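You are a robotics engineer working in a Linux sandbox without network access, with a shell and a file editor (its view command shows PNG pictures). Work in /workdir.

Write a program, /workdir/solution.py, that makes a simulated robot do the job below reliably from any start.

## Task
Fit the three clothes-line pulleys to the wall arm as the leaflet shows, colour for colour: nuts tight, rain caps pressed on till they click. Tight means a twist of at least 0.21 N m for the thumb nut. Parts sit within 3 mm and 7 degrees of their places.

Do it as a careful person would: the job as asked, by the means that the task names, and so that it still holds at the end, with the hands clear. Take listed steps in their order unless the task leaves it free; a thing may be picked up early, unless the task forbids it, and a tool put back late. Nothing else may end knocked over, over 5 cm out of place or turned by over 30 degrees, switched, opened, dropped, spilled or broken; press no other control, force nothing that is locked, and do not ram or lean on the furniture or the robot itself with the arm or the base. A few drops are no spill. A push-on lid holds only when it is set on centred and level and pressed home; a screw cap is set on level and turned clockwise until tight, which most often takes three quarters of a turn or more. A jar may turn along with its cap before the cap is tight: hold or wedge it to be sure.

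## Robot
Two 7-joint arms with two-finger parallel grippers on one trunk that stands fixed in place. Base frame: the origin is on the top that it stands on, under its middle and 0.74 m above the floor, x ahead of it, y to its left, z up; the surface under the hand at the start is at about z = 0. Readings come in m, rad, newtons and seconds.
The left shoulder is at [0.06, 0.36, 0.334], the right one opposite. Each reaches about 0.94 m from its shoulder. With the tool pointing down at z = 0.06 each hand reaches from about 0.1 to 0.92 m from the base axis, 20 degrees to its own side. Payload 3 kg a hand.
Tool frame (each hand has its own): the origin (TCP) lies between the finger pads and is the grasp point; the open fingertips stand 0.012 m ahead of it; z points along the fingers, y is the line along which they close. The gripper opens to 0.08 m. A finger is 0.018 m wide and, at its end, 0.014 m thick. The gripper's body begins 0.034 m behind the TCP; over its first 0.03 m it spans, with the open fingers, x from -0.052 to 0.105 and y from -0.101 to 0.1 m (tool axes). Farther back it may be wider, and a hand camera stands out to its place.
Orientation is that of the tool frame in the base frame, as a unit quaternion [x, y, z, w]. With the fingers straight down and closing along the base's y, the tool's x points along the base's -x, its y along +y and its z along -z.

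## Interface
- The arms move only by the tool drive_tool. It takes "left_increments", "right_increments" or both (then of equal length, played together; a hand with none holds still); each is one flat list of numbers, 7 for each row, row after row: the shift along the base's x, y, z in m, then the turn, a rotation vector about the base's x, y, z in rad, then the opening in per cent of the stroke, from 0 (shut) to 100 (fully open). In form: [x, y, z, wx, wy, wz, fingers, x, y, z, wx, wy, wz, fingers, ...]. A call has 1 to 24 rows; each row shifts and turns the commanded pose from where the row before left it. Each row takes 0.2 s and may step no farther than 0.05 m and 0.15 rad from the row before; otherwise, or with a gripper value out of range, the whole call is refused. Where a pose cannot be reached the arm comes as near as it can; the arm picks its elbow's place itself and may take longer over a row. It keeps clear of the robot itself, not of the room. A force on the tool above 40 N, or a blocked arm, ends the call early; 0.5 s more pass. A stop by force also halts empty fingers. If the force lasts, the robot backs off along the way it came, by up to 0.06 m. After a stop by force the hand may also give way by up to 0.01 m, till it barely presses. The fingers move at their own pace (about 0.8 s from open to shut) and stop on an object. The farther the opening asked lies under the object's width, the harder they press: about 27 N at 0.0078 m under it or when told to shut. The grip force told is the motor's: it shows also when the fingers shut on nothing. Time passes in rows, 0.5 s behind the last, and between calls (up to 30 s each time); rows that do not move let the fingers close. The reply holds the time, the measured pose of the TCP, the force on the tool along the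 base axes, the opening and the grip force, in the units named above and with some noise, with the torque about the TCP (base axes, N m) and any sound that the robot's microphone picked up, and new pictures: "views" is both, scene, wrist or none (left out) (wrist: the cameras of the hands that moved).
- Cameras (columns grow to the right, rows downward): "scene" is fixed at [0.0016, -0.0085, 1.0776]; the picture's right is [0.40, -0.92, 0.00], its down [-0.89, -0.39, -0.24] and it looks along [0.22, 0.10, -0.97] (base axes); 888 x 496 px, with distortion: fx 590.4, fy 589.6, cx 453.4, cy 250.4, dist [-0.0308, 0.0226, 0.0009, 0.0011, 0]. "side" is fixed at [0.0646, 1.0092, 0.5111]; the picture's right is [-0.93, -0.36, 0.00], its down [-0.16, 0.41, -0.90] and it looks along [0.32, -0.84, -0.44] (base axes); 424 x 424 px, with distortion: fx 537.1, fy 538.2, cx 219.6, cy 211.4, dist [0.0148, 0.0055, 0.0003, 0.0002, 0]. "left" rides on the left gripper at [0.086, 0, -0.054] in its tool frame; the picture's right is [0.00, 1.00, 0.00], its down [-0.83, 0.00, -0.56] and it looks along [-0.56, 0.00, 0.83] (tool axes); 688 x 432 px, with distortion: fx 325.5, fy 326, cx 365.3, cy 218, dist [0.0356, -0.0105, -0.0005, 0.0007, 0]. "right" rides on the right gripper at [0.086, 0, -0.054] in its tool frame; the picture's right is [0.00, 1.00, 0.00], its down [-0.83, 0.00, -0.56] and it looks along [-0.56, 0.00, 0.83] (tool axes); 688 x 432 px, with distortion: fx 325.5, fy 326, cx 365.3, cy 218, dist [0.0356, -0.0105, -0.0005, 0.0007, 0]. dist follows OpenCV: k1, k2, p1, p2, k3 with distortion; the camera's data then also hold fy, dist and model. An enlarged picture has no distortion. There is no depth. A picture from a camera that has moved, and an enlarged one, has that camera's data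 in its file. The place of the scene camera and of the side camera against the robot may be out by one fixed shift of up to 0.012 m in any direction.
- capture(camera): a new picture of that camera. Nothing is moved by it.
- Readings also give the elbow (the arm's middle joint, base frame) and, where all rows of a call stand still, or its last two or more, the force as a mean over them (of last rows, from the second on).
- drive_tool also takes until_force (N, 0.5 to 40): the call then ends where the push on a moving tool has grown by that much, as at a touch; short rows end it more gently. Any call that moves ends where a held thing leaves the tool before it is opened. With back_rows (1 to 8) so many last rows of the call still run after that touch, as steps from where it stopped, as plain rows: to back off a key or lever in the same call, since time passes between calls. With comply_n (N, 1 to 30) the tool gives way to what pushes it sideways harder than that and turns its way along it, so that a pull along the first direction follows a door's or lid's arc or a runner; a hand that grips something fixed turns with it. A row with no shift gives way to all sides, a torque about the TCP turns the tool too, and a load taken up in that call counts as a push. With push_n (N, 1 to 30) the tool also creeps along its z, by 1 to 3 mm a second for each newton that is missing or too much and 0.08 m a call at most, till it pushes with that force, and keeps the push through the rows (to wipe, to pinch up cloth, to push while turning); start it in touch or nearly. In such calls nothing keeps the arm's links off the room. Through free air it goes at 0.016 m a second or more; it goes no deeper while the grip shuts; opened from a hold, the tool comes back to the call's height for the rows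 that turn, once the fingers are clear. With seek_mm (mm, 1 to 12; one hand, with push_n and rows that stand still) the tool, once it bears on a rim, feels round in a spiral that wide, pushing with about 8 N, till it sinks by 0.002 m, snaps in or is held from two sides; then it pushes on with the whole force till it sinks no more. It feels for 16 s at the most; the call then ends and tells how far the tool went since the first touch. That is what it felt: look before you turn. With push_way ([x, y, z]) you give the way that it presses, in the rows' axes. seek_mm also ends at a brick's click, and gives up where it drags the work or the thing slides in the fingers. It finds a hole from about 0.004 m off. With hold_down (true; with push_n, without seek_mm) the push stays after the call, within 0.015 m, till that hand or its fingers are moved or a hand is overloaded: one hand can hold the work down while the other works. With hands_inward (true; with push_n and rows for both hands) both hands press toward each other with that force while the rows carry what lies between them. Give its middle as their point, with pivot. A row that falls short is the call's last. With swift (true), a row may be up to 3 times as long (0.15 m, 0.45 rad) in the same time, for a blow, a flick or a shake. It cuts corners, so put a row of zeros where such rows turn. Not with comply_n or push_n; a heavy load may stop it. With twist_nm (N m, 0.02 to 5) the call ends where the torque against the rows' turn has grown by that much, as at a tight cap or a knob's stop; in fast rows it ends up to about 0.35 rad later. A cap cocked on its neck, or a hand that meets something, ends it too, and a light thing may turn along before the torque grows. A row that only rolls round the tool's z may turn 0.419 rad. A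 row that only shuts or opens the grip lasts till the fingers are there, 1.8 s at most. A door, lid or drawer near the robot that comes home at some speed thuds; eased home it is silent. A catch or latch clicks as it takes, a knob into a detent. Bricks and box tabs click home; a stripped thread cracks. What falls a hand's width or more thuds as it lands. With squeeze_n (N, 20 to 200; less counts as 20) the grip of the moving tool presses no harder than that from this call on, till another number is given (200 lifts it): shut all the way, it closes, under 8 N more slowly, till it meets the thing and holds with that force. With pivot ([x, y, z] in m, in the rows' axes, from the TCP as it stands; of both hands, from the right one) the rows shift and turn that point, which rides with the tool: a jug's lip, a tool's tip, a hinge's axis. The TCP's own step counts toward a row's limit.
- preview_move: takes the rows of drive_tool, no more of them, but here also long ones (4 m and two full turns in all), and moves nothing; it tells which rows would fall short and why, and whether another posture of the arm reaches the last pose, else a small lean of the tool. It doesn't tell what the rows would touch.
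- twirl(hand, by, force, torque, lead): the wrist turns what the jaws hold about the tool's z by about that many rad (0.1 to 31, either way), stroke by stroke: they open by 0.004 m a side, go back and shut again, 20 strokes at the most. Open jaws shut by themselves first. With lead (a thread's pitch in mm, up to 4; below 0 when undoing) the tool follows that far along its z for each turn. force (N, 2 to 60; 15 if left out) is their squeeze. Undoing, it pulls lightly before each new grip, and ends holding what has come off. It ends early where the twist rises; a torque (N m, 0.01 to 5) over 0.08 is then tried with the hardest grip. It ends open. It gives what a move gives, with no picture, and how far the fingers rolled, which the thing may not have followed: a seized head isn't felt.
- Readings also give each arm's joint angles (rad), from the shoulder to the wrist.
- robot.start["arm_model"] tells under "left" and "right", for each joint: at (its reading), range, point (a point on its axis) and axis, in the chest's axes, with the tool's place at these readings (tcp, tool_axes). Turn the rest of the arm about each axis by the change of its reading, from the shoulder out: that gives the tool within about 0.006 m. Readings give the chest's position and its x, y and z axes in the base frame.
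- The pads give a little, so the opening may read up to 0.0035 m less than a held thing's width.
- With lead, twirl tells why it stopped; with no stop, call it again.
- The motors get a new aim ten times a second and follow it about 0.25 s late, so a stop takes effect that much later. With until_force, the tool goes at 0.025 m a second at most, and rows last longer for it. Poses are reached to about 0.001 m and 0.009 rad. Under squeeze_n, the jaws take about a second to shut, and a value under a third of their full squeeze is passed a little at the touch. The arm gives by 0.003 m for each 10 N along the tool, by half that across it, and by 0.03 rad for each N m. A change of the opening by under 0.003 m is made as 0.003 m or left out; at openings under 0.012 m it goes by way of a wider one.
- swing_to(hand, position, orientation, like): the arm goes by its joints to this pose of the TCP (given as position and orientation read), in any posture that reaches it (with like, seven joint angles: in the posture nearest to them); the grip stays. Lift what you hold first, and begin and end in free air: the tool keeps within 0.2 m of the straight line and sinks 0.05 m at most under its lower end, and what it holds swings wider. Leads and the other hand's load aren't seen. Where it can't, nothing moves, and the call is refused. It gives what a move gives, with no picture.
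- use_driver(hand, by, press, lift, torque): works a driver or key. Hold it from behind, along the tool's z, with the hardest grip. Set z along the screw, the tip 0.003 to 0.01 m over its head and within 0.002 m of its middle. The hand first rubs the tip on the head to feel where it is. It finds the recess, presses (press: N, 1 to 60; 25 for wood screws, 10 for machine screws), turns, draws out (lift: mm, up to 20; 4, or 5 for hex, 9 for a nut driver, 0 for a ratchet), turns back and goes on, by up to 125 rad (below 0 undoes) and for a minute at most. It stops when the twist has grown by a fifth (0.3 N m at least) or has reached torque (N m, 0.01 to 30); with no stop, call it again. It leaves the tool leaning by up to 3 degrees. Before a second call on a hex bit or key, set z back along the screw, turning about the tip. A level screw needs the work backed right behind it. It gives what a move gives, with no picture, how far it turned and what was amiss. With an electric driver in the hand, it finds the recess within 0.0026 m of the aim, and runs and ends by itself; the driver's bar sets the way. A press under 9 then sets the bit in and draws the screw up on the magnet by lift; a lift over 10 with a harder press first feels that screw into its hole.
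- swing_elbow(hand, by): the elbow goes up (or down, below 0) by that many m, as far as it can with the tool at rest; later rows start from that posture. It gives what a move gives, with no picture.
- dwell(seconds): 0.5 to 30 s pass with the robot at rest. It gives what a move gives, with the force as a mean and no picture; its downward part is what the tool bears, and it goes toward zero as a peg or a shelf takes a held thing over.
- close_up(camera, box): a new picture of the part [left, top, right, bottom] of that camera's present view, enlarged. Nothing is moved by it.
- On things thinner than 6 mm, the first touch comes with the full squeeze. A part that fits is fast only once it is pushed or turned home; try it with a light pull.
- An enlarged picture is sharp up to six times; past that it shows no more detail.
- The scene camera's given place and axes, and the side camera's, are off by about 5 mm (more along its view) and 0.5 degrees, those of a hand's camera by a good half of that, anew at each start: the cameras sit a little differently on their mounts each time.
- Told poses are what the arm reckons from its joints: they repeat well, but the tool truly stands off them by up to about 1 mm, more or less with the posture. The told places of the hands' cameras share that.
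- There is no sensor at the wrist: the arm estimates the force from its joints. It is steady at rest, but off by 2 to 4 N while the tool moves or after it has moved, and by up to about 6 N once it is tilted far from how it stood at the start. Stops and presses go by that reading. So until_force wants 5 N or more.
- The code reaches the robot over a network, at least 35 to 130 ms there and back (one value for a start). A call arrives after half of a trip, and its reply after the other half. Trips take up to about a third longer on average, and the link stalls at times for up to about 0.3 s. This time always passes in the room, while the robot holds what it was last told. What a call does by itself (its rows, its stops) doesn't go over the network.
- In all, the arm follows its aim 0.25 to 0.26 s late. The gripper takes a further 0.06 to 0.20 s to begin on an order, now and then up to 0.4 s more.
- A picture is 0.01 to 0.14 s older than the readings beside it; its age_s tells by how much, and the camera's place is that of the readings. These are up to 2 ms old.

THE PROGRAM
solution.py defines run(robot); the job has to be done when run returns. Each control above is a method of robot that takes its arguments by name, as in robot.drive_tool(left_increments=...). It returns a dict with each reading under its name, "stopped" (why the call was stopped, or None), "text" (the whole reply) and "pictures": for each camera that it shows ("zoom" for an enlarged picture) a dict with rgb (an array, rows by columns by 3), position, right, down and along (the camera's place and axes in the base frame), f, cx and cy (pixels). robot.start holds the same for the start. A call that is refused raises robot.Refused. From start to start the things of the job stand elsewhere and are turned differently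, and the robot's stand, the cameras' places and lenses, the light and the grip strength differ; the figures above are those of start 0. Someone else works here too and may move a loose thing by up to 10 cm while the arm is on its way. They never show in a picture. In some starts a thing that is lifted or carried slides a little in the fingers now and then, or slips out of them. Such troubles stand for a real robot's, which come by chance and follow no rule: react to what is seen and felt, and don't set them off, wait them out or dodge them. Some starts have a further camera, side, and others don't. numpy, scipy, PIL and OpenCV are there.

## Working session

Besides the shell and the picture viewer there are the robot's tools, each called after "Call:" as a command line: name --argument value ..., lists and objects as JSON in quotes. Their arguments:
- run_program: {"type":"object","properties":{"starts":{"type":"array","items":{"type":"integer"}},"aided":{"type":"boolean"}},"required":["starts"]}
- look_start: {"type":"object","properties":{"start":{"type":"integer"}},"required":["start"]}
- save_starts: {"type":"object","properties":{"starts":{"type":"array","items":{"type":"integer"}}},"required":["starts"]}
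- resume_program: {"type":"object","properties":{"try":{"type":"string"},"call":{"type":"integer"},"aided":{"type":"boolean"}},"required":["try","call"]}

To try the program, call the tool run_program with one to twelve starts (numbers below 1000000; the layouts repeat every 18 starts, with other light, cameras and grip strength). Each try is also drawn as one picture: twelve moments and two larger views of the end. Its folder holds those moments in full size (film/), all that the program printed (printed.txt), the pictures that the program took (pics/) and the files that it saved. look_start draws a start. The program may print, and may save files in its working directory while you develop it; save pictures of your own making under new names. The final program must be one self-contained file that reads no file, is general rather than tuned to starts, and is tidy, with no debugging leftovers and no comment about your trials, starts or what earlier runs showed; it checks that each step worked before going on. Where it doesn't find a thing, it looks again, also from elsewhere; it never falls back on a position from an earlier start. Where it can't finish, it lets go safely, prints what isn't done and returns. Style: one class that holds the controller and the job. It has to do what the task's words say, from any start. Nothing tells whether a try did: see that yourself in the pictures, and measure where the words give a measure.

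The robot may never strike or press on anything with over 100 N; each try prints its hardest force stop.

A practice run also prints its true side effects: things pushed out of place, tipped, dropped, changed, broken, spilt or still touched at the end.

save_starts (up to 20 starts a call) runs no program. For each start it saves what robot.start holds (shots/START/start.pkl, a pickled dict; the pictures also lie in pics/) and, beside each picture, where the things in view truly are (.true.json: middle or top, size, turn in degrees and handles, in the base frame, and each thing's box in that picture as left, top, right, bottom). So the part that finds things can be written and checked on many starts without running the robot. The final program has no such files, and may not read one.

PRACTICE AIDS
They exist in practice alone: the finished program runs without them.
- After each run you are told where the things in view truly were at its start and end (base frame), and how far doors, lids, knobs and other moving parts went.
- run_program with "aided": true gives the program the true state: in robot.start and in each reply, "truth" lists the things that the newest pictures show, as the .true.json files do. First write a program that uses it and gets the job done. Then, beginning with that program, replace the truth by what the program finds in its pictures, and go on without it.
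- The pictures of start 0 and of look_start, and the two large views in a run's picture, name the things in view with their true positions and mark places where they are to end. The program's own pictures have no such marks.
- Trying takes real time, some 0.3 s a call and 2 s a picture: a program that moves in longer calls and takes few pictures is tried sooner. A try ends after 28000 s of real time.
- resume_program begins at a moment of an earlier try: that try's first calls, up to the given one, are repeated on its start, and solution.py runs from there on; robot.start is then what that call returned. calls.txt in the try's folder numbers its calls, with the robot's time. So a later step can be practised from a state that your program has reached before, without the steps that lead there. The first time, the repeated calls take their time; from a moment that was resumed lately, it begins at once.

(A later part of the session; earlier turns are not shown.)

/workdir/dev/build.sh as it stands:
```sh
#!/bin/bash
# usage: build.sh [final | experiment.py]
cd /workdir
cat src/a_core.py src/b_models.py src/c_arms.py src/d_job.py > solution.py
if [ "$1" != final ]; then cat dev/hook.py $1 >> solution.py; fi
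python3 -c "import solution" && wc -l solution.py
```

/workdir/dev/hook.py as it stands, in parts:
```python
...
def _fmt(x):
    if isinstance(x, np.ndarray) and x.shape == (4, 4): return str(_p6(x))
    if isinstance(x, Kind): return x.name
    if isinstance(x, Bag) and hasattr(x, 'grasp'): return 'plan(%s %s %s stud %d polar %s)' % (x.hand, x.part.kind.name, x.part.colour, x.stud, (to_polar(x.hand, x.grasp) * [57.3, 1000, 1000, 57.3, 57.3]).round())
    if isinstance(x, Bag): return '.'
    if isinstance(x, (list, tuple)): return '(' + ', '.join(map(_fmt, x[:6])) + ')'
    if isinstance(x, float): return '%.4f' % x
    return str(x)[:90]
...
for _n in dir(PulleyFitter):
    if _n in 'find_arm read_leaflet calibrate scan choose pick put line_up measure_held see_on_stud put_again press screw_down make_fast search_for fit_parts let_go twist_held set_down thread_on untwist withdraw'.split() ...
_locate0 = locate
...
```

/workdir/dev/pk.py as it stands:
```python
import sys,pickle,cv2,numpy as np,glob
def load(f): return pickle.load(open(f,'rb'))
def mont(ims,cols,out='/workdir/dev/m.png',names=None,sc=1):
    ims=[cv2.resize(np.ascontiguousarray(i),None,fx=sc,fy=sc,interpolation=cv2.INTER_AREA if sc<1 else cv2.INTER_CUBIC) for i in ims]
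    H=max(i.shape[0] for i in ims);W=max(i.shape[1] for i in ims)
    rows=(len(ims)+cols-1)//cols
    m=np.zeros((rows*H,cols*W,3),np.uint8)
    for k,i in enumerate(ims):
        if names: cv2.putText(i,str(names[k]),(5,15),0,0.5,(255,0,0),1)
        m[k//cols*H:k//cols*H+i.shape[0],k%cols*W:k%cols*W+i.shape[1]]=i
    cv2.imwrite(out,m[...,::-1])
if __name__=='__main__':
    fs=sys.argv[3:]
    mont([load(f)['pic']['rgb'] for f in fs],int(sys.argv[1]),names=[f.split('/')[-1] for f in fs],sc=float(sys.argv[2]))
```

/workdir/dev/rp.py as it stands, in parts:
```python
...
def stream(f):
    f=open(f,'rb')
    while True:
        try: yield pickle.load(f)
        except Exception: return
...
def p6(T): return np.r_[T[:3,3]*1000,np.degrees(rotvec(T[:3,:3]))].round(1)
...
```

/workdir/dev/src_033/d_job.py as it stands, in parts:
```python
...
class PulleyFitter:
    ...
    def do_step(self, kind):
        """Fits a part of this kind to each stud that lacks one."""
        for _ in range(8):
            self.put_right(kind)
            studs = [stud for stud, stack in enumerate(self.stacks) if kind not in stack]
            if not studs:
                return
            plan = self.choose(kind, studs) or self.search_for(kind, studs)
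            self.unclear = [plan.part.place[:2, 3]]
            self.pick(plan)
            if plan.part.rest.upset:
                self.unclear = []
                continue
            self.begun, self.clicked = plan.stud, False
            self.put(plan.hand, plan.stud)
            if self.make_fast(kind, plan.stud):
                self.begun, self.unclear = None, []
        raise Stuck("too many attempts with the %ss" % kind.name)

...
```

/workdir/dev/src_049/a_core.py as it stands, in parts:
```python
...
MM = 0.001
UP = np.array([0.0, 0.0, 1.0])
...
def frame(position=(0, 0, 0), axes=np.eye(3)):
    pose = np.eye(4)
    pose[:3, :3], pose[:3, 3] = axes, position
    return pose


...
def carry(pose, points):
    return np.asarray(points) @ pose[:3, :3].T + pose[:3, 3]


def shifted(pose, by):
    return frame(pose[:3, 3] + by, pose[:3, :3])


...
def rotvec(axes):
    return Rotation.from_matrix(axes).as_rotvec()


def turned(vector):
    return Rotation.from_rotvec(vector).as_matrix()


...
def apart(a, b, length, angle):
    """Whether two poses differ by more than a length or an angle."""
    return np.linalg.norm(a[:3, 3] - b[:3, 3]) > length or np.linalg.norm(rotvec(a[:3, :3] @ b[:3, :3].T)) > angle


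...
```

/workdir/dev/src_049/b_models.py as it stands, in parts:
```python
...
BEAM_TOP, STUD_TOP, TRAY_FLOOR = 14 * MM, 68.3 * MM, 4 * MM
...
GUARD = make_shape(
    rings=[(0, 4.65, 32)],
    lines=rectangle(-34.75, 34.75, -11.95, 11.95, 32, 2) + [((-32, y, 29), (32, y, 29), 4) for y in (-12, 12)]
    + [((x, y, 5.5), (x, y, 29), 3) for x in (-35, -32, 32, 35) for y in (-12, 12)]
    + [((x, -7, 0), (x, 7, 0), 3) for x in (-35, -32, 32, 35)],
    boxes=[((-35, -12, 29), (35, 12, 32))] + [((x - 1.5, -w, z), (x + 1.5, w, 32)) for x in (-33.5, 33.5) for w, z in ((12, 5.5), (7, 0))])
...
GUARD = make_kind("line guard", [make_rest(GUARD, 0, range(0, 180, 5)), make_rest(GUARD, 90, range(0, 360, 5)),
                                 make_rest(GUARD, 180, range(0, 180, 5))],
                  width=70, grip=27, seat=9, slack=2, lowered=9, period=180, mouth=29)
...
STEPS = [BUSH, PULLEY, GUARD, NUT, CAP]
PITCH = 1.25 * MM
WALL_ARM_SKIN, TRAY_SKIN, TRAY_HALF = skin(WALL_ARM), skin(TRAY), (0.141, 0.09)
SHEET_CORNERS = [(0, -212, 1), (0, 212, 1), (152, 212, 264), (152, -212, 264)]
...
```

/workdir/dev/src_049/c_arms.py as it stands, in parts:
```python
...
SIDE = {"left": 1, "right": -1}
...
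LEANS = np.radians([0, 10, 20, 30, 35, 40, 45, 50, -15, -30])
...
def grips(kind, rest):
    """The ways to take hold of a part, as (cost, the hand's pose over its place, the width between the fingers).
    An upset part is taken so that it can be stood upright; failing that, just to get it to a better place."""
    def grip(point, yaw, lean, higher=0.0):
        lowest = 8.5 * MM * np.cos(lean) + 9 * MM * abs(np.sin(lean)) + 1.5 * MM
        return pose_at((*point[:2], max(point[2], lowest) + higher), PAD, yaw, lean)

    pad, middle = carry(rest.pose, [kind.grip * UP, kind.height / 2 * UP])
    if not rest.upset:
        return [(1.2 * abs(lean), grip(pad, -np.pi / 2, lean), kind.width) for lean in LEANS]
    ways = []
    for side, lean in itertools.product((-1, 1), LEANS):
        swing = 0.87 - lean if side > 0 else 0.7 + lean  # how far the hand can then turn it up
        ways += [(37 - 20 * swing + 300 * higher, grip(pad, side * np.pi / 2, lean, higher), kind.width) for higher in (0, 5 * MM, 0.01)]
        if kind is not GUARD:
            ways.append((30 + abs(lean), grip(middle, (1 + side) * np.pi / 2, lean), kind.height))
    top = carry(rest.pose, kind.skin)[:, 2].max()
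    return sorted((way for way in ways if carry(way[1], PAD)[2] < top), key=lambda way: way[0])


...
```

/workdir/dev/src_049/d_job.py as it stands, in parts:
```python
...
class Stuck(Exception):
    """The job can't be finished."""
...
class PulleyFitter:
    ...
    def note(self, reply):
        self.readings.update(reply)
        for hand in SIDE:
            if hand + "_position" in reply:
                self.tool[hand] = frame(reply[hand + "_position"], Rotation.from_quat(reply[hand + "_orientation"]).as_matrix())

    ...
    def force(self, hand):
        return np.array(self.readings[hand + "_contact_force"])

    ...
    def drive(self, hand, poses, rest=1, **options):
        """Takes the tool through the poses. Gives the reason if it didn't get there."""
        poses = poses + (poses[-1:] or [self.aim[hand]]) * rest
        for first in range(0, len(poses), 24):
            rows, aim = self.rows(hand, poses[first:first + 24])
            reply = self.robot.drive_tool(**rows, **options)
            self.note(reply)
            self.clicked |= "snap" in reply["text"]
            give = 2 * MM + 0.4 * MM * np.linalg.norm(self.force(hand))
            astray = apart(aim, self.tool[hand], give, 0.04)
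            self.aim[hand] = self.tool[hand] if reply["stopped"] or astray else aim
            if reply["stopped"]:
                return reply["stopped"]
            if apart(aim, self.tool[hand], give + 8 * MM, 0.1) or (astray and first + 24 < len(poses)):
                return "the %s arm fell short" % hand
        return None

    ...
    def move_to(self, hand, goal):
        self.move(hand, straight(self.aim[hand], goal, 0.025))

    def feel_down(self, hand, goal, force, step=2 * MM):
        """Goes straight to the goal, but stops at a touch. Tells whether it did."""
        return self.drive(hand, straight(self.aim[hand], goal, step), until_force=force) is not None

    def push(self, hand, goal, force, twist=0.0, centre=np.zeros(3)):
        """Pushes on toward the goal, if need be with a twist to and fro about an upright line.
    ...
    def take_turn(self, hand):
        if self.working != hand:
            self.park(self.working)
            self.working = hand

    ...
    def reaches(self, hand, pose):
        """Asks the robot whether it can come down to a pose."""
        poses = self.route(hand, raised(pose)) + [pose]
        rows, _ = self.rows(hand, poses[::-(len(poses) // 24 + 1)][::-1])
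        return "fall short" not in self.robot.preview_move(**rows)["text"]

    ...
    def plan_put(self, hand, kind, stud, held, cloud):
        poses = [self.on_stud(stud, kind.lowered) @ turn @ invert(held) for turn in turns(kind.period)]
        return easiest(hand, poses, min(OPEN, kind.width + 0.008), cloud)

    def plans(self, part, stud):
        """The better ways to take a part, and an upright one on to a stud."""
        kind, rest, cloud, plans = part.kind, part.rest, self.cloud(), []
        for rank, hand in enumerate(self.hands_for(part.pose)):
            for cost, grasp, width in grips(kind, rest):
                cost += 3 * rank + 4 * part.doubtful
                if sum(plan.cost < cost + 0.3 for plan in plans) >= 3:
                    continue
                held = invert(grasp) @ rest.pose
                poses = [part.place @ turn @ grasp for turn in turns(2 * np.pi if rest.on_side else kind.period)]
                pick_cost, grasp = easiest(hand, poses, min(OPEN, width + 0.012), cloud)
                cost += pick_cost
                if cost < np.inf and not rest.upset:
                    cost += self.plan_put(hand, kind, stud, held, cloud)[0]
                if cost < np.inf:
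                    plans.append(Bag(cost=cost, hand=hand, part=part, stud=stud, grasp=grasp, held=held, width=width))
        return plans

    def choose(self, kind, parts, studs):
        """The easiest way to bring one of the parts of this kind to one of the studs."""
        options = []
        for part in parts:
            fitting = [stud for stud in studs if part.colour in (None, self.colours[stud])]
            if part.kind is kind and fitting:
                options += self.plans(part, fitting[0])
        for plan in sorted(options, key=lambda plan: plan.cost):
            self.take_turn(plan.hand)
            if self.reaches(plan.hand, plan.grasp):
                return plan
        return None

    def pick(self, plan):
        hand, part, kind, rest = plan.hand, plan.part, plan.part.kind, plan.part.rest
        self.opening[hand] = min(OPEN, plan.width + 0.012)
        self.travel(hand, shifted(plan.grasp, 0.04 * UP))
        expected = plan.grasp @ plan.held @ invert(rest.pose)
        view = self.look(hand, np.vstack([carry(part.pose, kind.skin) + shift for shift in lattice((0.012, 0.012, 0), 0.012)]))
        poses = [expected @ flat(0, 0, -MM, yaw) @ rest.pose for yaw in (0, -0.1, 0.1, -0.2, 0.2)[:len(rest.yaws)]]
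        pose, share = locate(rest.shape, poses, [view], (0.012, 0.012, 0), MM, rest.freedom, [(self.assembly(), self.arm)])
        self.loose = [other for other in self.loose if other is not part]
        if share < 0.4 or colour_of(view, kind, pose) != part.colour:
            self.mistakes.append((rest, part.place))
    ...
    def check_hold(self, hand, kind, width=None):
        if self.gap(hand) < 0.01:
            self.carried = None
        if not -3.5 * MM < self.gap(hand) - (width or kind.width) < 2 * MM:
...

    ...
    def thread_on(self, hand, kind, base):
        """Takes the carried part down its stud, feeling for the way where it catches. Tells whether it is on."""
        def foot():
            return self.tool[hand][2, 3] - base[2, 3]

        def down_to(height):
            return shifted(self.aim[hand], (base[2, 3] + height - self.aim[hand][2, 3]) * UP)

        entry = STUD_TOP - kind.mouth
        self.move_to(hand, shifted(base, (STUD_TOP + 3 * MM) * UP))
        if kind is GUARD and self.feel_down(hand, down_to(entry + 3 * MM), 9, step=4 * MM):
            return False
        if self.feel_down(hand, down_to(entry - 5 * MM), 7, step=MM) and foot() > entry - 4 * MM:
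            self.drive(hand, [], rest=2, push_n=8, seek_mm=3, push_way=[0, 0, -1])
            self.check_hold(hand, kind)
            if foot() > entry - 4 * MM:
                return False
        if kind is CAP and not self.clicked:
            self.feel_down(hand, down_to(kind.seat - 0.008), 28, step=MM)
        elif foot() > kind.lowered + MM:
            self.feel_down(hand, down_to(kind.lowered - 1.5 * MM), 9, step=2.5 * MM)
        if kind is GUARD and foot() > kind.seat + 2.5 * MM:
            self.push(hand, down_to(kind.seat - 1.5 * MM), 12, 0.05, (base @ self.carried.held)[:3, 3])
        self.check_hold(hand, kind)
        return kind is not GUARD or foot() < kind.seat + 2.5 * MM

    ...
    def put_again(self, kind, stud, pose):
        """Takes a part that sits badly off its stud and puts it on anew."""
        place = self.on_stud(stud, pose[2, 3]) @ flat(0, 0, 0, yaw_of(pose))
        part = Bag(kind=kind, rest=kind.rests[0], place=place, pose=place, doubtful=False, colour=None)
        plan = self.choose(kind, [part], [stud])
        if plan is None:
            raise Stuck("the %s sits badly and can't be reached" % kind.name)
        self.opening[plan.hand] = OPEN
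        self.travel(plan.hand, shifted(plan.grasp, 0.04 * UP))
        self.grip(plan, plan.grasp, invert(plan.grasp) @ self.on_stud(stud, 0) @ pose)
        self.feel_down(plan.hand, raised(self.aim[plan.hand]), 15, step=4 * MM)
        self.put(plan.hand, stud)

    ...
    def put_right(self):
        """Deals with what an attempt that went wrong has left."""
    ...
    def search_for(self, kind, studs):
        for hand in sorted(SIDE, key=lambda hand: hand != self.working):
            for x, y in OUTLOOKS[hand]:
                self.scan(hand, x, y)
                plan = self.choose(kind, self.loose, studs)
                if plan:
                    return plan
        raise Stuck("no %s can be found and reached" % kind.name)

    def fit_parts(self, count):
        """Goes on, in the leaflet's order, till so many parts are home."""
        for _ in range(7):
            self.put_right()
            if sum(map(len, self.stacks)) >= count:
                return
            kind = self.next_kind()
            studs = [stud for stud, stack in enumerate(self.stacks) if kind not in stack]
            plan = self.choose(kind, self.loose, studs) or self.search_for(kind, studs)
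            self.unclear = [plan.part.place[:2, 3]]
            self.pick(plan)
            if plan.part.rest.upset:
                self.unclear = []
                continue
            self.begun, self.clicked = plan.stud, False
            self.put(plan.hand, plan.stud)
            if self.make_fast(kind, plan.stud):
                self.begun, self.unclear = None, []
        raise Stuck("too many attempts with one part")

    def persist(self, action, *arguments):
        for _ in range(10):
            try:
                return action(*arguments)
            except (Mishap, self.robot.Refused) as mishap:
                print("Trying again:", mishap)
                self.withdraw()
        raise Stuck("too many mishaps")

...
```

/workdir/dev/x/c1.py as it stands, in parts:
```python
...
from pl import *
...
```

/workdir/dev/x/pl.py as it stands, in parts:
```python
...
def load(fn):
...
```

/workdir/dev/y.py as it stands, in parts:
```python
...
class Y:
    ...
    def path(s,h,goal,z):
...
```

```bash
cd /workdir; python3 - <<'E'
import sys;sys.path.insert(0,'/workdir/dev')
from rp import *
import collections,re
def T(d,h): return frame(d[h+'_position'],Rotation.from_quat(d[h+'_orientation']).as_matrix())
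for r in sorted(glob.glob('/workdir/runs/03[6-9]*')+glob.glob('/workdir/runs/04[19]*')):
    if not os.path.exists(r+'/rec.pkl'): continue
    aim={};show=0
    for i,n,k,d in stream(r+'/rec.pkl'):
        if n=='start': aim={h:T(d,h) for h in SIDE}
        if n=='swing_to': aim[k['hand']]=T(d,k['hand'])
        if n=='drive_tool':
            h='left' if 'left_increments' in k else 'right';a=aim[h]
            for s in np.reshape(k[h+'_increments'],(-1,7)): a=frame(a[:3,3]+s[:3],turned(s[3:6])@a[:3,:3])
            t=T(d,h);F=np.linalg.norm(d[h+'_contact_force']);ast=apart(a,t,2*MM+.4*MM*F,.04);oor='out of reach' in d['text']
            if (ast and not d['stopped']) or oor or show:
                print(r[-15:],i,h,'ast' if ast else '','oor' if oor else '',[x for x in k if 'incr' not in x],'off',((t-a)[:3,3]*1000).round(1),'%.3f'%np.linalg.norm(rotvec(t[:3,:3]@a[:3,:3].T)),'F %.0f'%F,(d['stopped'] or '')[:10], [l[-70:] for l in d['text'].splitlines() if 'out of reach' in l] or '')
                show=(ast and not d['stopped']) or oor
            aim[h]=t if d['stopped'] or ast else a
E
```

```text
uns/036_start73 433 right ast  ['push_n', 'seek_mm', 'push_way'] off [ 2.7  2.2 -6. ] 0.021 F 10  
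uns/036_start73 434 right   ['until_force'] off [-0.2  0.4  7.2] 0.021 F 25  
uns/036_start73 437 right ast  [] off [ 1.9 -2.1 -3. ] 0.023 F 2  
uns/036_start73 438 right   [] off [ 0.   0.  -0.2] 0.002 F 2  
uns/036_start73 454 right ast  [] off [0.7 1.1 2.2] 0.002 F 1  
uns/036_start73 455 right   [] off [-0.7 -1.  -1.7] 0.000 F 3  
uns/036_start75 462 right ast  [] off [0.7 0.  3.3] 0.010 F 3  
uns/036_start75 463 right ast  [] off [-1.  -0.1 -2.9] 0.008 F 1  
uns/036_start75 464 right   [] off [-0.1  0.  -0.2] 0.000 F 1  
uns/036_start76 466 right ast  [] off [0.4 1.  2.8] 0.009 F 2  
uns/036_start76 467 right ast  [] off [-0.4 -0.9 -2.4] 0.000 F 1  
uns/036_start76 468 right   [] off [ 0.1  0.  -0.2] 0.000 F 1  
uns/036_start78 442 right ast  [] off [-0.1  0.4  2.9] 0.001 F 0  
uns/036_start78 443 right ast  [] off [-0.1  0.  -3. ] 0.002 F 1  
uns/036_start78 444 right   [] off [ 0.   0.  -0.2] 0.002 F 1  
uns/036_start78 460 right ast  [] off [0.2 0.8 2.8] 0.004 F 1  
uns/036_start78 461 right ast  [] off [ 0.1 -1.  -2.7] 0.011 F 1  
uns/036_start78 462 right   [] off [-0.1  0.1 -0.1] 0.000 F 1  
uns/036_start79 458 right ast  ['push_n', 'seek_mm', 'push_way'] off [ 1.5  2.6 -6.3] 0.012 F 10  
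uns/036_start79 459 right   ['until_force'] off [-0.3  0.3  6.8] 0.006 F 25  
uns/036_start79 462 right ast  [] off [ 2.9 -1.1 -3. ] 0.008 F 3  
uns/036_start79 463 right   [] off [-0.1  0.  -0.2] 0.000 F 3  
uns/036_start80 497 right ast  [] off [0.6 1.  3.5] 0.003 F 1  
uns/036_start80 498 right ast  [] off [-1.4 -1.  -3.9] 0.000 F 2  
uns/036_start80 499 right   [] off [ 0.9  0.7 -0.2] 0.000 F 2  
uns/036_start84 513 right ast  [] off [0.8 0.9 2.7] 0.003 F 1  
uns/036_start84 514 right   [] off [-0.1  0.1 -0.1] 0.003 F 1  
uns/036_start85 379 right ast  ['push_n', 'seek_mm', 'push_way'] off [  2.4   2.3 -18.3] 0.006 F 6  
uns/036_start85 380 right   [] off [ 0.   0.  -0.1] 0.003 F 3  
uns/036_start85 381 right ast  [] off [ 1.  -4.1 -1.4] 0.003 F 2  
uns/036_start85 382 right   [] off [ 0.   0.  -0.2] 0.000 F 2  
uns/036_start87 457 right ast  [] off [0.5 0.7 3.1] 0.002 F 1  
uns/036_start87 458 right ast  [] off [-1.  -0.6 -3. ] 0.000 F 1  
uns/036_start87 459 right   [] off [0.1 0.  0. ] 0.000 F 1  
uns/036_start87 475 right ast  [] off [0.8 1.2 2.8] 0.006 F 2  
uns/036_start87 476 right   [] off [-0.3 -1.  -2.8] 0.000 F 3  
uns/036_start87 477 right ast  [] off [-0.1 -1.2 -2.9] 0.000 F 3  
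uns/036_start87 481 right   [] off [-0.5  0.2  0. ] 0.004 F 2  
uns/036_start88 243 right ast  ['push_n', 'seek_mm', 'push_way'] off [  0.    2.9 -18.7] 0.011 F 11  
uns/036_start88 244 right   [] off [-0.1  0.  -2.6] 0.017 F 5  
uns/036_start88 245 right ast  [] off [ 2.  -0.9 -3.5] 0.021 F 2  
uns/036_start88 246 right   [] off [ 0.2 -0.3  0.3] 0.000 F 1  
uns/036_start88 451 right ast  ['until_force'] off [0.5 1.1 8.8] 0.009 F 17  
uns/036_start88 452 right   [] off [-0.1 -0.2 -4.7] 0.002 F 9  
uns/036_start88 453 right ast  [] off [-0.1 -0.2 -4.6] 0.002 F 1  
uns/036_start88 454 right ast  [] off [ 0.2 -0.9 -3.6] 0.010 F 1  
uns/036_start88 455 right   [] off [-0.1  0.  -0.2] 0.000 F 1  
s/041_start1001 455 right ast  [] off [0.5 0.1 3.3] 0.011 F 1  
s/041_start1001 456 right ast  [] off [-1.1 -0.8 -3.6] 0.002 F 2  
s/041_start1001 457 right   [] off [-0.2  0.2  0.7] 0.000 F 1  
/041_start12131 126 right ast oor [] off [  25.7 -246.     6.5] 0.242 F 1  ['n: row 2 (row 2: the arm is stretched; short by 0.026 m and 0.017 rad)']
/041_start12131 127 right   [] off [ 0.  -0.1 -0.1] 0.000 F 1  
/041_start12131 128 right ast oor [] off [  25.3 -244.5    6.5] 0.242 F 1  ['an: row 1 (row 1: the arm is stretched; short by 0.03 m and 0.035 rad)']
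/041_start12131 129 right   [] off [-0.1 -0.1 -0.2] 0.000 F 1  
/041_start12131 130 right ast oor [] off [  24.6 -244.     5.4] 0.242 F 1  ['an: row 1 (row 1: the arm is stretched; short by 0.03 m and 0.035 rad)']
/041_start12131 131 right   [] off [0.1 0.  0. ] 0.000 F 1  
/041_start12131 132 right ast oor [] off [  24.7 -244.     5.4] 0.242 F 1  ['n: row 1 (row 1: the arm is stretched; short by 0.029 m and 0.035 rad)']
/041_start12131 133 right   [] off [0. 0. 0.] 0.000 F 1  
/041_start12131 134 right ast oor [] off [  23.4 -243.9    4.3] 0.241 F 1  ['an: row 1 (row 1: the arm is stretched; short by 0.03 m and 0.035 rad)']
/041_start12131 135 right   [] off [-0.2  0.2  0. ] 0.000 F 1  
/041_start12131 136 right ast oor [] off [  23.2 -242.7    4.6] 0.242 F 2  ['n: row 1 (row 1: the arm is stretched; short by 0.029 m and 0.035 rad)']
/041_start12131 137 right   [] off [ 0.4 -0.1  0.1] 0.000 F 2  
/041_start12131 138 right ast oor [] off [  22.8 -242.1    4.1] 0.242 F 2  ['n: row 1 (row 1: the arm is stretched; short by 0.029 m and 0.035 rad)']
/041_start12131 139 right   [] off [ 0.  -0.1  0. ] 0.000 F 2  
/041_start12131 140 right ast oor [] off [  22.7 -242.2    4. ] 0.242 F 2  ['n: row 1 (row 1: the arm is stretched; short by 0.029 m and 0.035 rad)']
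/041_start12131 141 right   [] off [0. 0. 0.] 0.000 F 2  
/041_start12131 142 right ast oor [] off [  22.2 -241.4    3.3] 0.242 F 2  ['n: row 1 (row 1: the arm is stretched; short by 0.029 m and 0.035 rad)']
/041_start12131 143 right   [] off [ 0.   0.  -0.1] 0.000 F 2  
/041_start12131 144 right ast oor [] off [  21.7 -240.9    2.8] 0.238 F 3  ['n: row 1 (row 1: the arm is stretched; short by 0.029 m and 0.035 rad)']
/041_start12131 145 right   [] off [-0.1 -0.1 -0.1] 0.002 F 3  
/041_start13244 256 right ast  ['push_n', 'seek_mm', 'push_way'] off [  3.1   2.9 -18.4] 0.014 F 9  
/041_start13244 257 right   [] off [ 0.6 -1.  -1.6] 0.008 F 6  
/041_start13244 259 right ast  [] off [ 2.2 -3.3 -2.7] 0.012 F 1  
/041_start13244 260 right   [] off [-0.1  0.   0. ] 0.000 F 1  
/041_start13244 306 right ast  [] off [ 0.4  0.2 -3.3] 0.003 F 1  
/041_start13244 307 right ast  [] off [ 0.3 -0.1  3.5] 0.004 F 2  
/041_start13244 308 right   ['squeeze_n'] off [0.3 0.  0. ] 0.000 F 2  
/041_start13244 430 right ast  ['push_n', 'seek_mm', 'push_way'] off [ -3.9   0.5 -19.4] 0.024 F 12  
/041_start13244 431 right   [] off [-0.2 -0.1 -3.1] 0.018 F 4  
/041_start13244 432 right ast  [] off [-1.5  0.3 -3. ] 0.018 F 1  
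/041_start13244 433 right   [] off [-0.2  0.2  0.1] 0.004 F 2  
/041_start13244 516 right ast  [] off [0.6 1.5 3. ] 0.008 F 2  
/041_start13244 517 right ast  [] off [-0.8 -1.4 -2.9] 0.003 F 2  
/041_start13244 518 right   [] off [-0.1  0.  -0.1] 0.003 F 2  
s/041_start2114 228 right ast  ['push_n', 'seek_mm', 'push_way'] off [ -1.7   2.6 -30.5] 0.035 F 10  
s/041_start2114 229 right   [] off [ 0.4  0.  -2. ] 0.010 F 6  
s/041_start2114 236 right ast  [] off [ 1.4  0.4 -3.1] 0.010 F 1  
s/041_start2114 238 right   [] off [-0.1 -0.2  0.9] 0.002 F 2  
s/041_start3227 375 right ast  ['push_n', 'seek_mm', 'push_way'] off [ -4.   1. -18.] 0.014 F 14  
s/041_start3227 376 right   [] off [ 0.   0.3 -3.1] 0.011 F 5  
s/041_start3227 377 right ast  [] off [ 0.   0.3 -3.1] 0.011 F 2  
s/041_start3227 378 right   [] off [-0.6  1.9  0.8] 0.011 F 2  
s/041_start3227 412 right ast  [] off [-0.8  2.5  1.3] 0.009 F 2  
s/041_start3227 413 right   ['squeeze_n'] off [ 0.1 -0.2  0. ] 0.003 F 2  
s/041_start4340 77 left ast  ['push_n', 'seek_mm', 'push_way'] off [ -0.9   2.  -55.5] 0.008 F 10  
s/041_start4340 78 left ast  [] off [ 0.   1.8 -2.7] 0.009 F 3  
s/041_start4340 79 left   [] off [0.4 2.3 0. ] 0.000 F 2  
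s/041_start6566 64 left ast  ['push_n', 'seek_mm', 'push_way'] off [  0.3   1.  -55.5] 0.019 F 15  
s/041_start6566 65 left ast  [] off [ 0.9  1.9 -2.4] 0.017 F 2  
s/041_start6566 66 left   [] off [0.  0.  0.1] 0.000 F 1  
s/041_start7679 461 right ast  [] off [-0.1  0.8  2.9] 0.005 F 1  
s/041_start7679 462 right ast  [] off [ 0.2 -0.5 -3.1] 0.000 F 1  
s/041_start7679 463 right   [] off [-0.1  0.  -0.1] 0.000 F 1  
/049_start20002 467 right ast  [] off [0.2 0.6 3.3] 0.001 F 1  
/049_start20002 468 right ast  [] off [ 0.4 -0.9 -2.9] 0.000 F 2  
/049_start20002 469 right   [] off [ 0.   0.  -0.2] 0.000 F 2  
/049_start20003 497 right ast  [] off [0.1 0.7 2.8] 0.005 F 2  
/049_start20003 498 right   [] off [ 0.  -0.2 -2.5] 0.002 F 1  
/049_start20003 499 right ast  [] off [ 0.  -0.2 -2.7] 0.000 F 1  
/049_start20003 502 right   [] off [-0.4 -0.3 -0.3] 0.005 F 0  
/049_start20004 158 right ast  ['until_force'] off [ 0.4  2.4 10.1] 0.006 F 19  
/049_start20004 159 right   [] off [ 0.  -0.1 -1. ] 0.003 F 16  
/049_start20004 478 right ast  [] off [0.5 0.8 3.6] 0.009 F 2  
/049_start20004 479 right ast  [] off [-0.7 -0.9 -3.2] 0.000 F 1  
/049_start20004 480 right   [] off [ 0.1  0.  -0.8] 0.000 F 1  
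/049_start20005 448 right ast  ['until_force'] off [0.5 0.5 8.5] 0.004 F 16  
/049_start20005 449 right   [] off [-0.1 -0.1 -4.5] 0.000 F 8  
/049_start20005 450 right ast  [] off [-0.1 -0.1 -4.4] 0.003 F 1  
/049_start20005 451 right ast  [] off [-0.5 -0.9 -4.4] 0.000 F 2  
/049_start20005 452 right   [] off [0.1 0.  0.6] 0.009 F 2  
/049_start20006 439 right ast  [] off [ 0.2 -0.   3.3] 0.002 F 2  
/049_start20006 440 right ast  [] off [-0.2  0.  -2.9] 0.000 F 2  
/049_start20006 441 right   [] off [-0.1  0.  -0.1] 0.000 F 2  
/049_start20007 389 right ast  ['push_n', 'seek_mm', 'push_way'] off [ -3.5  -1.9 -18.1] 0.007 F 12  
/049_start20007 390 right   [] off [-1.6 -0.4 -3. ] 0.000 F 5  
/049_start20007 391 right ast  [] off [-1.6 -0.4 -3. ] 0.002 F 1  
/049_start20007 392 right   [] off [-2.  -0.8 -0.6] 0.000 F 2  
/049_start20007 411 right ast  ['squeeze_n'] off [-1.9 -0.9 -1.1] 0.009 F 1  
/049_start20007 412 right   [] off [ 0.4 -0.3 -1.1] 0.009 F 1  
/049_start20007 461 right ast  [] off [0.3 0.4 3.6] 0.006 F 1  
/049_start20007 462 right ast  [] off [-0.3 -0.4 -3.3] 0.000 F 1  
/049_start20007 463 right   [] off [ 0.   0.  -0.2] 0.002 F 1  
/049_start20008 480 right ast  ['push_n', 'seek_mm', 'push_way'] off [ 3.2  1.4 -5.9] 0.021 F 10  
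/049_start20008 481 right   ['until_force'] off [0.1 1.2 6.2] 0.019 F 25  
/049_start20008 485 right ast  [] off [ 1.8 -1.1 -1.1] 0.020 F 1  
/049_start20008 489 right   [] off [-0.2 -0.8 -0.8] 0.006 F 3  
/049_start20009 130 right ast  ['until_force'] off [-0.4  2.4  5.5] 0.007 F 10  
/049_start20009 131 right   [] off [ 0.  0. -1.] 0.000 F 7  
/049_start20009 301 right ast  ['push_n', 'seek_mm', 'push_way'] off [ -5.8   3.1 -18.5] 0.006 F 10  
/049_start20009 302 right   [] off [ 0.2  0.4 -2.2] 0.008 F 3  
/049_start20009 304 right ast  [] off [ 1.6  0.5 -2.4] 0.017 F 1  
/049_start20009 305 right   [] off [-0.1  0.1 -0.1] 0.003 F 1  
/049_start20009 442 right ast  [] off [0.3 0.2 3.6] 0.002 F 2  
/049_start20009 443 right ast  [] off [-0.3 -0.2 -3.7] 0.000 F 2  
/049_start20009 444 right   [] off [ 0.   0.1 -0.1] 0.000 F 2  
/049_start20010 460 right ast  [] off [0.2 0.7 2.9] 0.003 F 2  
/049_start20010 461 right ast  [] off [-0.2 -0.2 -3.1] 0.000 F 1  
/049_start20010 462 right   [] off [ 0.   0.  -0.1] 0.000 F 1  
/049_start20011 518 right ast  [] off [0.  0.8 2.9] 0.003 F 2  
/049_start20011 519 right   [] off [-0.3 -1.  -3.1] 0.000 F 4  
/049_start20011 523 right ast  [] off [-0.3 -1.1 -3. ] 0.005 F 2  
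/049_start20011 524 right   ['until_force'] off [ 0.3 -0.1  0.1] 0.006 F 2  
```

```bash
cd /workdir; python3 - <<'E'
import sys;sys.path.insert(0,'/workdir/dev')
from rp import *
def T(d,h): return frame(d[h+'_position'],Rotation.from_quat(d[h+'_orientation']).as_matrix())
O=[];big=[]
for r in sorted(glob.glob('/workdir/runs/049*')):
    aim={}
    for i,n,k,d in stream(r+'/rec.pkl'):
        if n=='start': aim={h:T(d,h) for h in SIDE}
        if n=='swing_to': aim[k['hand']]=T(d,k['hand'])
        if n=='drive_tool':
            h='left' if 'left_increments' in k else 'right';a=aim[h];inc=np.reshape(k[h+'_increments'],(-1,7))
            for s in inc: a=frame(a[:3,3]+s[:3],turned(s[3:6])@a[:3,:3])
            t=T(d,h);F=np.linalg.norm(d[h+'_contact_force']);ast=apart(a,t,2*MM+.4*MM*F,.04)
            if len(k)==1 and np.linalg.norm(inc[:,:2].sum(0))>.05 and np.abs(inc[-1,:6]).max()==0:
                o=np.r_[(t-a)[:3,3]*1000,np.linalg.norm(rotvec(t[:3,:3]@a[:3,:3].T))*1000];O.append(o)
                if np.linalg.norm(o[:2])>1.3: big.append((r[-5:],i,h,o.round(1).tolist()))
            aim[h]=t if d['stopped'] or ast else a
O=np.array(O);print(len(O));print(np.percentile(np.linalg.norm(O[:,:2],axis=1),[25,50,75,90,97,100]),np.percentile(abs(O[:,2]),[25,50,75,90,97,100]),np.percentile(O[:,3],[25,50,75,90,97,100]))
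print(len(big));print(*big[:60],sep='\n')
E
```

```text
541
[  0.36   0.57   0.81   1.14   1.5  323.75] [ 0.1  0.2  0.4  0.6  0.8 13.8] [   3.35    4.66    6.35    7.6     9.19 1321.32]
32
('20000', 189, 'right', [-0.9, -1.0, -0.5, 4.5])
('20000', 196, 'right', [-1.3, -0.9, -0.7, 3.8])
('20000', 213, 'right', [-1.5, -1.0, -0.1, 2.8])
('20000', 216, 'right', [-1.2, -1.2, -0.6, 2.0])
('20000', 222, 'right', [-1.2, -1.5, -0.1, 3.6])
('20002', 91, 'left', [76.6, 258.4, 13.8, 1166.5])
('20003', 142, 'left', [-1.4, -0.7, -0.1, 6.4])
('20003', 147, 'left', [-36.4, 321.7, 12.1, 1321.3])
('20003', 546, 'right', [-1.0, -0.9, -0.1, 2.1])
('20004', 69, 'left', [-1.2, 0.9, 0.1, 2.3])
('20004', 122, 'left', [85.7, 258.2, -2.2, 1299.8])
('20004', 491, 'right', [-1.4, -0.5, -0.3, 0.8])
('20004', 527, 'right', [-1.3, -0.5, -0.4, 4.3])
('20005', 135, 'left', [-1.4, 0.8, 0.7, 5.3])
('20007', 111, 'left', [-0.3, 1.3, -0.3, 6.4])
('20007', 123, 'left', [-0.7, 1.2, 0.0, 4.0])
('20007', 180, 'left', [-1.1, 1.0, 0.0, 2.7])
('20007', 479, 'right', [-0.6, -1.2, -0.7, 5.1])
('20008', 174, 'left', [-1.4, 0.6, -0.8, 7.2])
('20009', 126, 'left', [-1.3, 0.4, 0.4, 4.5])
('20009', 145, 'left', [-1.3, 0.1, 0.6, 7.6])
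('20009', 168, 'right', [-0.4, -1.3, 0.1, 5.7])
('20009', 173, 'right', [-0.8, -1.7, -0.5, 4.7])
('20009', 291, 'right', [-1.3, 0.9, -0.8, 7.8])
('20009', 455, 'right', [-0.5, -1.5, -0.4, 12.7])
('20009', 460, 'right', [-0.4, -1.3, -0.1, 7.0])
('20010', 127, 'left', [-1.2, 0.5, -0.2, 6.7])
('20011', 108, 'left', [-1.9, 1.1, 0.3, 6.4])
('20011', 122, 'left', [-1.6, 0.6, -0.2, 4.6])
('20011', 175, 'left', [-1.1, 0.8, -0.1, 3.1])
('20011', 182, 'right', [-1.6, -0.3, -0.6, 5.4])
('20011', 531, 'right', [-0.9, -1.0, -0.4, 6.3])
```

```bash
cd /workdir; python3 - <<'E'
import sys;sys.path.insert(0,'/workdir/dev')
from rp import *
def T(d,h): return frame(d[h+'_position'],Rotation.from_quat(d[h+'_orientation']).as_matrix())
P=[];Q=[]
for r in sorted(glob.glob('/workdir/runs/049*')+glob.glob('/workdir/runs/041*')):
    aim={};prev=None;prev2=None
    for i,n,k,d in stream(r+'/rec.pkl'):
        if n=='start': aim={h:T(d,h) for h in SIDE}
        if n=='swing_to': aim[k['hand']]=T(d,k['hand'])
        if n=='drive_tool':
            h='left' if 'left_increments' in k else 'right';a=aim[h];inc=np.reshape(k[h+'_increments'],(-1,7))
            for s in inc: a=frame(a[:3,3]+s[:3],turned(s[3:6])@a[:3,:3])
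            t=T(d,h);F=np.linalg.norm(d[h+'_contact_force']);ast=apart(a,t,2*MM+.4*MM*F,.04);o=(t-a)[:3,3]*1000
            if prev2 is not None and 'until_force' in k and not d['stopped'] and not ast: Q.append(np.r_[prev2,o])
            prev2=None
            if prev is not None and len(k)==1 and len(inc)<=3 and not ast and inc[:,2].sum()<-.008: P.append(np.r_[prev,o]);prev2=prev
            prev=o if len(k)==1 and np.linalg.norm(inc[:,:2].sum(0))>.05 and np.abs(inc[-1,:6]).max()==0 and not ast else None
            aim[h]=t if d['stopped'] or ast else a
for P in (np.array(P),np.array(Q)):
    print(len(P),'std o1',P[:,:3].std(0),'mean',P[:,:3].mean(0),'rms o2',np.sqrt((P[:,3:]**2).mean(0)),'rms o2-o1',np.sqrt(((P[:,3:]-P[:,:3])**2).mean(0)),'slope',[round(np.polyfit(P[:,j],P[:,3+j],1)[0],2) for j in range(3)])
E
```

```text
548 std o1 [0.41 0.5  0.35] mean [-0.27 -0.06 -0.12] rms o2 [0.49 0.49 0.35] rms o2-o1 [0.41 0.39 0.36] slope [np.float64(0.51), np.float64(0.67), np.float64(0.42)]
536 std o1 [0.41 0.5  0.35] mean [-0.27 -0.06 -0.12] rms o2 [0.41 0.46 0.35] rms o2-o1 [0.41 0.37 0.39] slope [np.float64(0.48), np.float64(0.65), np.float64(0.43)]
```

```bash
cd /workdir; python3 - <<'E'
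import re
p='src/d_job.py';s=open(p).read()
def rep(a,b,n=1):
    global s
    assert s.count(a)==n,(s.count(a),a)
    s=s.replace(a,b)
rep('''            give = 2 * MM + 0.4 * MM * np.linalg.norm(self.force(hand))
''','''            give = (6 if "until_force" in options else 2) * MM + 0.4 * MM * np.linalg.norm(self.force(hand))
''')
rep('''        """The better ways to take a part, and an upright one on to a stud."""''',
'''        """The better ways to take a part: on to the stud where the grip allows that, else just off its place."""''')
rep('''                cost += pick_cost
                if cost < np.inf and not rest.upset:
                    cost += self.plan_put(hand, kind, stud, held, cloud)[0]
                if cost < np.inf:
                    plans.append(Bag(cost=cost, hand=hand, part=part, stud=stud, grasp=grasp, held=held, width=width))
        return plans

    def choose(self, kind, parts, studs):
        """The easiest way to bring one of the parts of this kind to one of the studs."""
        options = []
        for part in parts:
            fitting = [stud for stud in studs if part.colour in (None, self.colours[stud])]
            if part.kind is kind and fitting:
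                options += self.plans(part, fitting[0])
        for plan in sorted(options, key=lambda plan: plan.cost):
            self.take_turn(plan.hand)
            if self.reaches(plan.hand, plan.grasp):
                return plan
        return None
''','''                cost += pick_cost
                goal = None if rest.upset or width != kind.width else stud
                if cost < np.inf and goal is not None:
                    cost += self.plan_put(hand, kind, stud, held, cloud)[0]
                if cost < np.inf:
                    plans.append(Bag(cost=cost, hand=hand, part=part, stud=goal, grasp=grasp, held=held, width=width))
        return plans

    def best_of(self, plans):
        for plan in sorted(plans, key=lambda plan: plan.cost):
            self.take_turn(plan.hand)
            if self.reaches(plan.hand, plan.grasp):
                return plan
        return None

    def choose(self, kind, studs):
        """The easiest way to bring a loose part of this kind to one of the studs."""
        plans = []
        for part in self.loose:
            fitting = [stud for stud in studs if part.colour in (None, self.colours[stud])]
            if part.kind is kind and fitting:
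                plans += self.plans(part, fitting[0])
        return self.best_of(plans)

    def make_room(self, kind):
        """A way to move a part that leaves the fingers no room beside one of this kind."""
        wanted = [cKDTree(carry(part.pose, kind.skin)) for part in self.loose if part.kind is kind]
        near = [part for part in self.loose if any(tree.query(carry(part.pose, part.kind.skin))[0].min() < 0.024 for tree in wanted)]
        return self.best_of(plan for part in near for plan in self.plans(part, None))
''')
rep('''        entry = STUD_TOP - kind.mouth
        self.move_to(hand, shifted(base, (STUD_TOP + 3 * MM) * UP))
        if kind is GUARD and self.feel_down(hand, down_to(entry + 3 * MM), 9, step=4 * MM):
            return False
        if self.feel_down(hand, down_to(entry - 5 * MM), 7, step=MM) and foot() > entry - 4 * MM:
''','''        def sink_to(height, force, step):
            touched = self.feel_down(hand, down_to(height), force, step)
            self.check_hold(hand, kind)
            return touched

        entry = STUD_TOP - kind.mouth
        self.move_to(hand, shifted(base, (STUD_TOP + 3 * MM) * UP))
        self.check_hold(hand, kind)
        if kind is GUARD and sink_to(entry + 3 * MM, 9, 4 * MM):
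            return False
        if sink_to(entry - 5 * MM, 7, MM) and foot() > entry - 4 * MM:
''')
rep('''            self.feel_down(hand, down_to(kind.seat - 0.008), 28, step=MM)
        elif foot() > kind.lowered + MM:
            self.feel_down(hand, down_to(kind.lowered - 1.5 * MM), 9, step=2.5 * MM)
        if kind is GUARD and foot() > kind.seat + 2.5 * MM:
            self.push(hand, down_to(kind.seat - 1.5 * MM), 12, 0.05, (base @ self.carried.held)[:3, 3])
        self.check_hold(hand, kind)
''','''            sink_to(kind.seat - 0.008, 28 - np.clip(self.force(hand)[2] - 3, 0, 12), MM)
        elif foot() > kind.lowered + MM:
            sink_to(kind.lowered - 1.5 * MM, 9, 2.5 * MM)
        if kind is GUARD and foot() > kind.seat + 2.5 * MM:
            self.push(hand, down_to(kind.seat - 1.5 * MM), 12, 0.05, (base @ self.carried.held)[:3, 3])
            self.check_hold(hand, kind)
''')
rep('''        part = Bag(kind=kind, rest=kind.rests[0], place=place, pose=place, doubtful=False, colour=None)
        plan = self.choose(kind, [part], [stud])
''','''        part = Bag(kind=kind, rest=kind.rests[0], place=place, pose=place, doubtful=False)
        plan = self.best_of(plan for plan in self.plans(part, stud) if plan.stud == stud)
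''')
rep('''                plan = self.choose(kind, self.loose, studs)
                if plan:
                    return plan
        raise Stuck("no %s can be found and reached" % kind.name)
''','''                plan = self.choose(kind, studs) or self.make_room(kind)
                if plan:
                    return plan
        raise Stuck("no %s can be found and reached" % kind.name)
''')
rep('''        for _ in range(7):
            self.put_right()''','''        for _ in range(10):
            self.put_right()''')
rep('''self.choose(kind, self.loose, studs) or self.search_for''','''self.choose(kind, studs) or self.search_for''')
rep('''            if plan.part.rest.upset:
                self.unclear = []''','''            if plan.stud is None:
                self.unclear = []''')
open(p,'w').write(s)
p='src/c_arms.py';s=open(p).read()
rep('''    An upset part is taken so that it can be stood upright; failing that, just to get it to a better place."""''',
'''    An upset part is taken so that it can be stood upright. The costly ways only get a part to a better place."""''')
rep('''        return [(1.2 * abs(lean), grip(pad, -np.pi / 2, lean), kind.width) for lean in LEANS]
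''','''        across = [(12 + abs(lean), grip(pad + 3 * MM * UP, 0, lean), GUARD_BREADTH) for lean in LEANS if kind is GUARD]
        return [(1.2 * abs(lean), grip(pad, -np.pi / 2, lean), kind.width) for lean in LEANS] + across
''')
open(p,'w').write(s)
p='src/b_models.py';s=open(p).read()
rep('''PITCH = 1.25 * MM
''','''PITCH, GUARD_BREADTH = 1.25 * MM, 24 * MM
''')
open(p,'w').write(s)
E
python3 dev/x/c1.py; grep -n "choose" dev/hook.py dev/x/mc.py | cut -c1-120; cat dev/x/exp.py
```

```text
[324.6 -93.2   4.    0.    0.    5.2] 0 [('right', np.float64(12.6), 0.024, None), ('right', np.float64(12.8), 0.024, None), ('right', np.float64(12.9), 0.024, None), ('right', np.float64(13.1), 0.024, None), ('right', np.float64(13.2), 0.024, None), ('right', np.float64(13.2), 0.024, None)]
  best clearance 5.499999999999991
[ 410.1  -97.9    4.    -0.    -0.  -176.3] 90 []
  best clearance -4.666069358058418
dev/hook.py:47:        if name in ('choose', 'make_fast') and _LF and not _os.path.exists('state_%d.pkl' % _PX[0].n): _p
dev/hook.py:54:    if _n in 'find_arm read_leaflet calibrate scan choose pick put line_up measure_held see_on_stud put_a
dev/x/mc.py:24:        plan=f.choose(kind,[part],stud);f.loose=[p for p in f.loose if p is not part]
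STATE='/workdir/runs/041_start6566/state_97.pkl'
def experiment(f):
    f.note(f.robot.start); f.aim=dict(f.tool); f.begun=None; f.unclear=[np.array([.376,.38])]
    f.persist(f.fit_parts,3)
```

```bash
cd /workdir; python3 - <<'E'
p='src/d_job.py';s=open(p).read()
a='''                plan = self.choose(kind, studs) or self.make_room(kind)
                if plan:
                    return plan
        raise Stuck("no %s can be found and reached" % kind.name)
'''
b='''                plan = self.choose(kind, studs)
                if plan:
                    return plan
        return None
'''
assert a in s;s=s.replace(a,b)
a='''            plan = self.choose(kind, studs) or self.search_for(kind, studs)
'''
b='''            plan = self.choose(kind, studs) or self.search_for(kind, studs) or self.make_room(kind)
            if plan is None:
                raise Stuck("no %s can be found and reached" % kind.name)
'''
assert a in s;s=s.replace(a,b)
open(p,'w').write(s)
E
sed -i 's/search_for fit_parts/search_for make_room fit_parts/' dev/hook.py
cat > dev/x/exp.py <<'E'
STATE='/workdir/runs/049_start20000/state_212.pkl'
def experiment(f):
    f.note(f.robot.start); f.aim=dict(f.tool); f.begun=None; f.unclear=[]
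    f.persist(f.fit_parts,8); f.persist(f.fit_parts,9)
E
dev/build.sh dev/x/exp.py; sed -n '208,215p' runs/049_start20000/calls.txt | cut -c1-150; python3 - <<'E'
import sys;sys.path.insert(0,'/workdir/dev/x')
from pl import *
f=load('/workdir/runs/049_start20000/state_212.pkl');print([[k.name for k in s] for s in f.stacks],f.working,[(p.kind.name,p6(p.place)[:2]) for p in f.loose])
E
```

```text
1508 solution.py
208 380.6 s drive_tool
209 382.1 s drive_tool
210 383.1 s drive_tool
211 383.1 s close_up
212 383.2 s capture
213 388.7 s drive_tool
214 388.8 s close_up
215 393.4 s close_up
[['axle bush', 'pulley', 'line guard'], ['axle bush', 'pulley'], ['axle bush', 'pulley']] right [('thumb nut', array([ 238.4, -161.5])), ('rain cap', array([ 243.6, -215.1])), ('line guard', array([325.3, -93.3])), ('line guard', array([413.5, -98.1])), ('thumb nut', array([ 422.2, -144.7])), ('thumb nut', array([ 330.6, -153.2])), ('rain cap', array([ 335.7, -206.6])), ('rain cap', array([ 427.1, -198.4]))]
```

Call:
resume_program --try "049_start20000" --call 212

```text
start 20000: the program ran to its end; ended at 384 s after 1 calls; force stops 0; side effects: none; picture: runs/050_start20000/film.png
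truly, at the start (base frame, m): wall arm middle [0.342, 0.167, 0.034], turned -89.0 degrees; axle bush middle [0.251, 0.429, 0.016], turned -93.0 degrees; green pulley middle [0.44, 0.507, 0.013], turned -93.0 degrees; line guard middle [0.225, -0.101, 0.02], turned 5.0 degrees; axle bush middle [0.343, 0.425, 0.016], turned -93.0 degrees; red pulley middle [0.256, 0.516, 0.013], turned -93.0 degrees; line guard middle [0.324, -0.092, 0.02], turned 5.0 degrees; axle bush middle [0.435, 0.42, 0.016], turned -93.0 degrees; blue pulley middle [0.348, 0.512, 0.013], turned -93.0 degrees; line guard middle [0.423, -0.084, 0.02], turned 5.0 degrees; thumb nut middle [0.238, -0.16, 0.011], turned -85.0 degrees; rain cap middle [0.243, -0.214, 0.013], turned -85.0 degrees; thumb nut middle [0.329, -0.152, 0.011], turned -85.0 degrees; rain cap middle [0.334, -0.206, 0.013], turned -85.0 degrees; thumb nut middle [0.421, -0.144, 0.011], turned -85.0 degrees; rain cap middle [0.426, -0.198, 0.013], turned -85.0 degrees
truly, at the end (base frame, m): wall arm middle [0.342, 0.167, 0.034], turned -89.0 degrees; axle bush middle [0.345, 0.042, 0.026], turned 135.0 degrees; green pulley middle [0.341, 0.243, 0.027], turned -157.0 degrees; line guard middle [0.34, 0.242, 0.025], turned -88.0 degrees; axle bush middle [0.342, 0.142, 0.026], turned 152.0 degrees; red pulley middle [0.343, 0.142, 0.027], turned -175.0 degrees; line guard middle [0.324, -0.092, 0.02], turned 5.0 degrees; axle bush middle [0.341, 0.242, 0.026], turned -155.0 degrees; blue pulley middle [0.346, 0.041, 0.028], turned 165.0 degrees; line guard middle [0.41, -0.104, 0.016], turned 4.0 degrees; thumb nut middle [0.238, -0.16, 0.011], turned -85.0 degrees; rain cap middle [0.243, -0.214, 0.013], turned -85.0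 degrees; thumb nut middle [0.329, -0.152, 0.011], turned -85.0 degrees; rain cap middle [0.334, -0.206, 0.013], turned -85.0 degrees; thumb nut middle [0.421, -0.144, 0.011], turned -85.0 degrees; rain cap middle [0.426, -0.198, 0.013], turned -85.0 degrees
TypeError: %d format: a real number is required, not NoneType
```

```bash
cd /workdir; sed -i 's/stud %d polar/stud %s polar/' dev/hook.py; dev/build.sh dev/x/exp.py
```

```text
1508 solution.py
```

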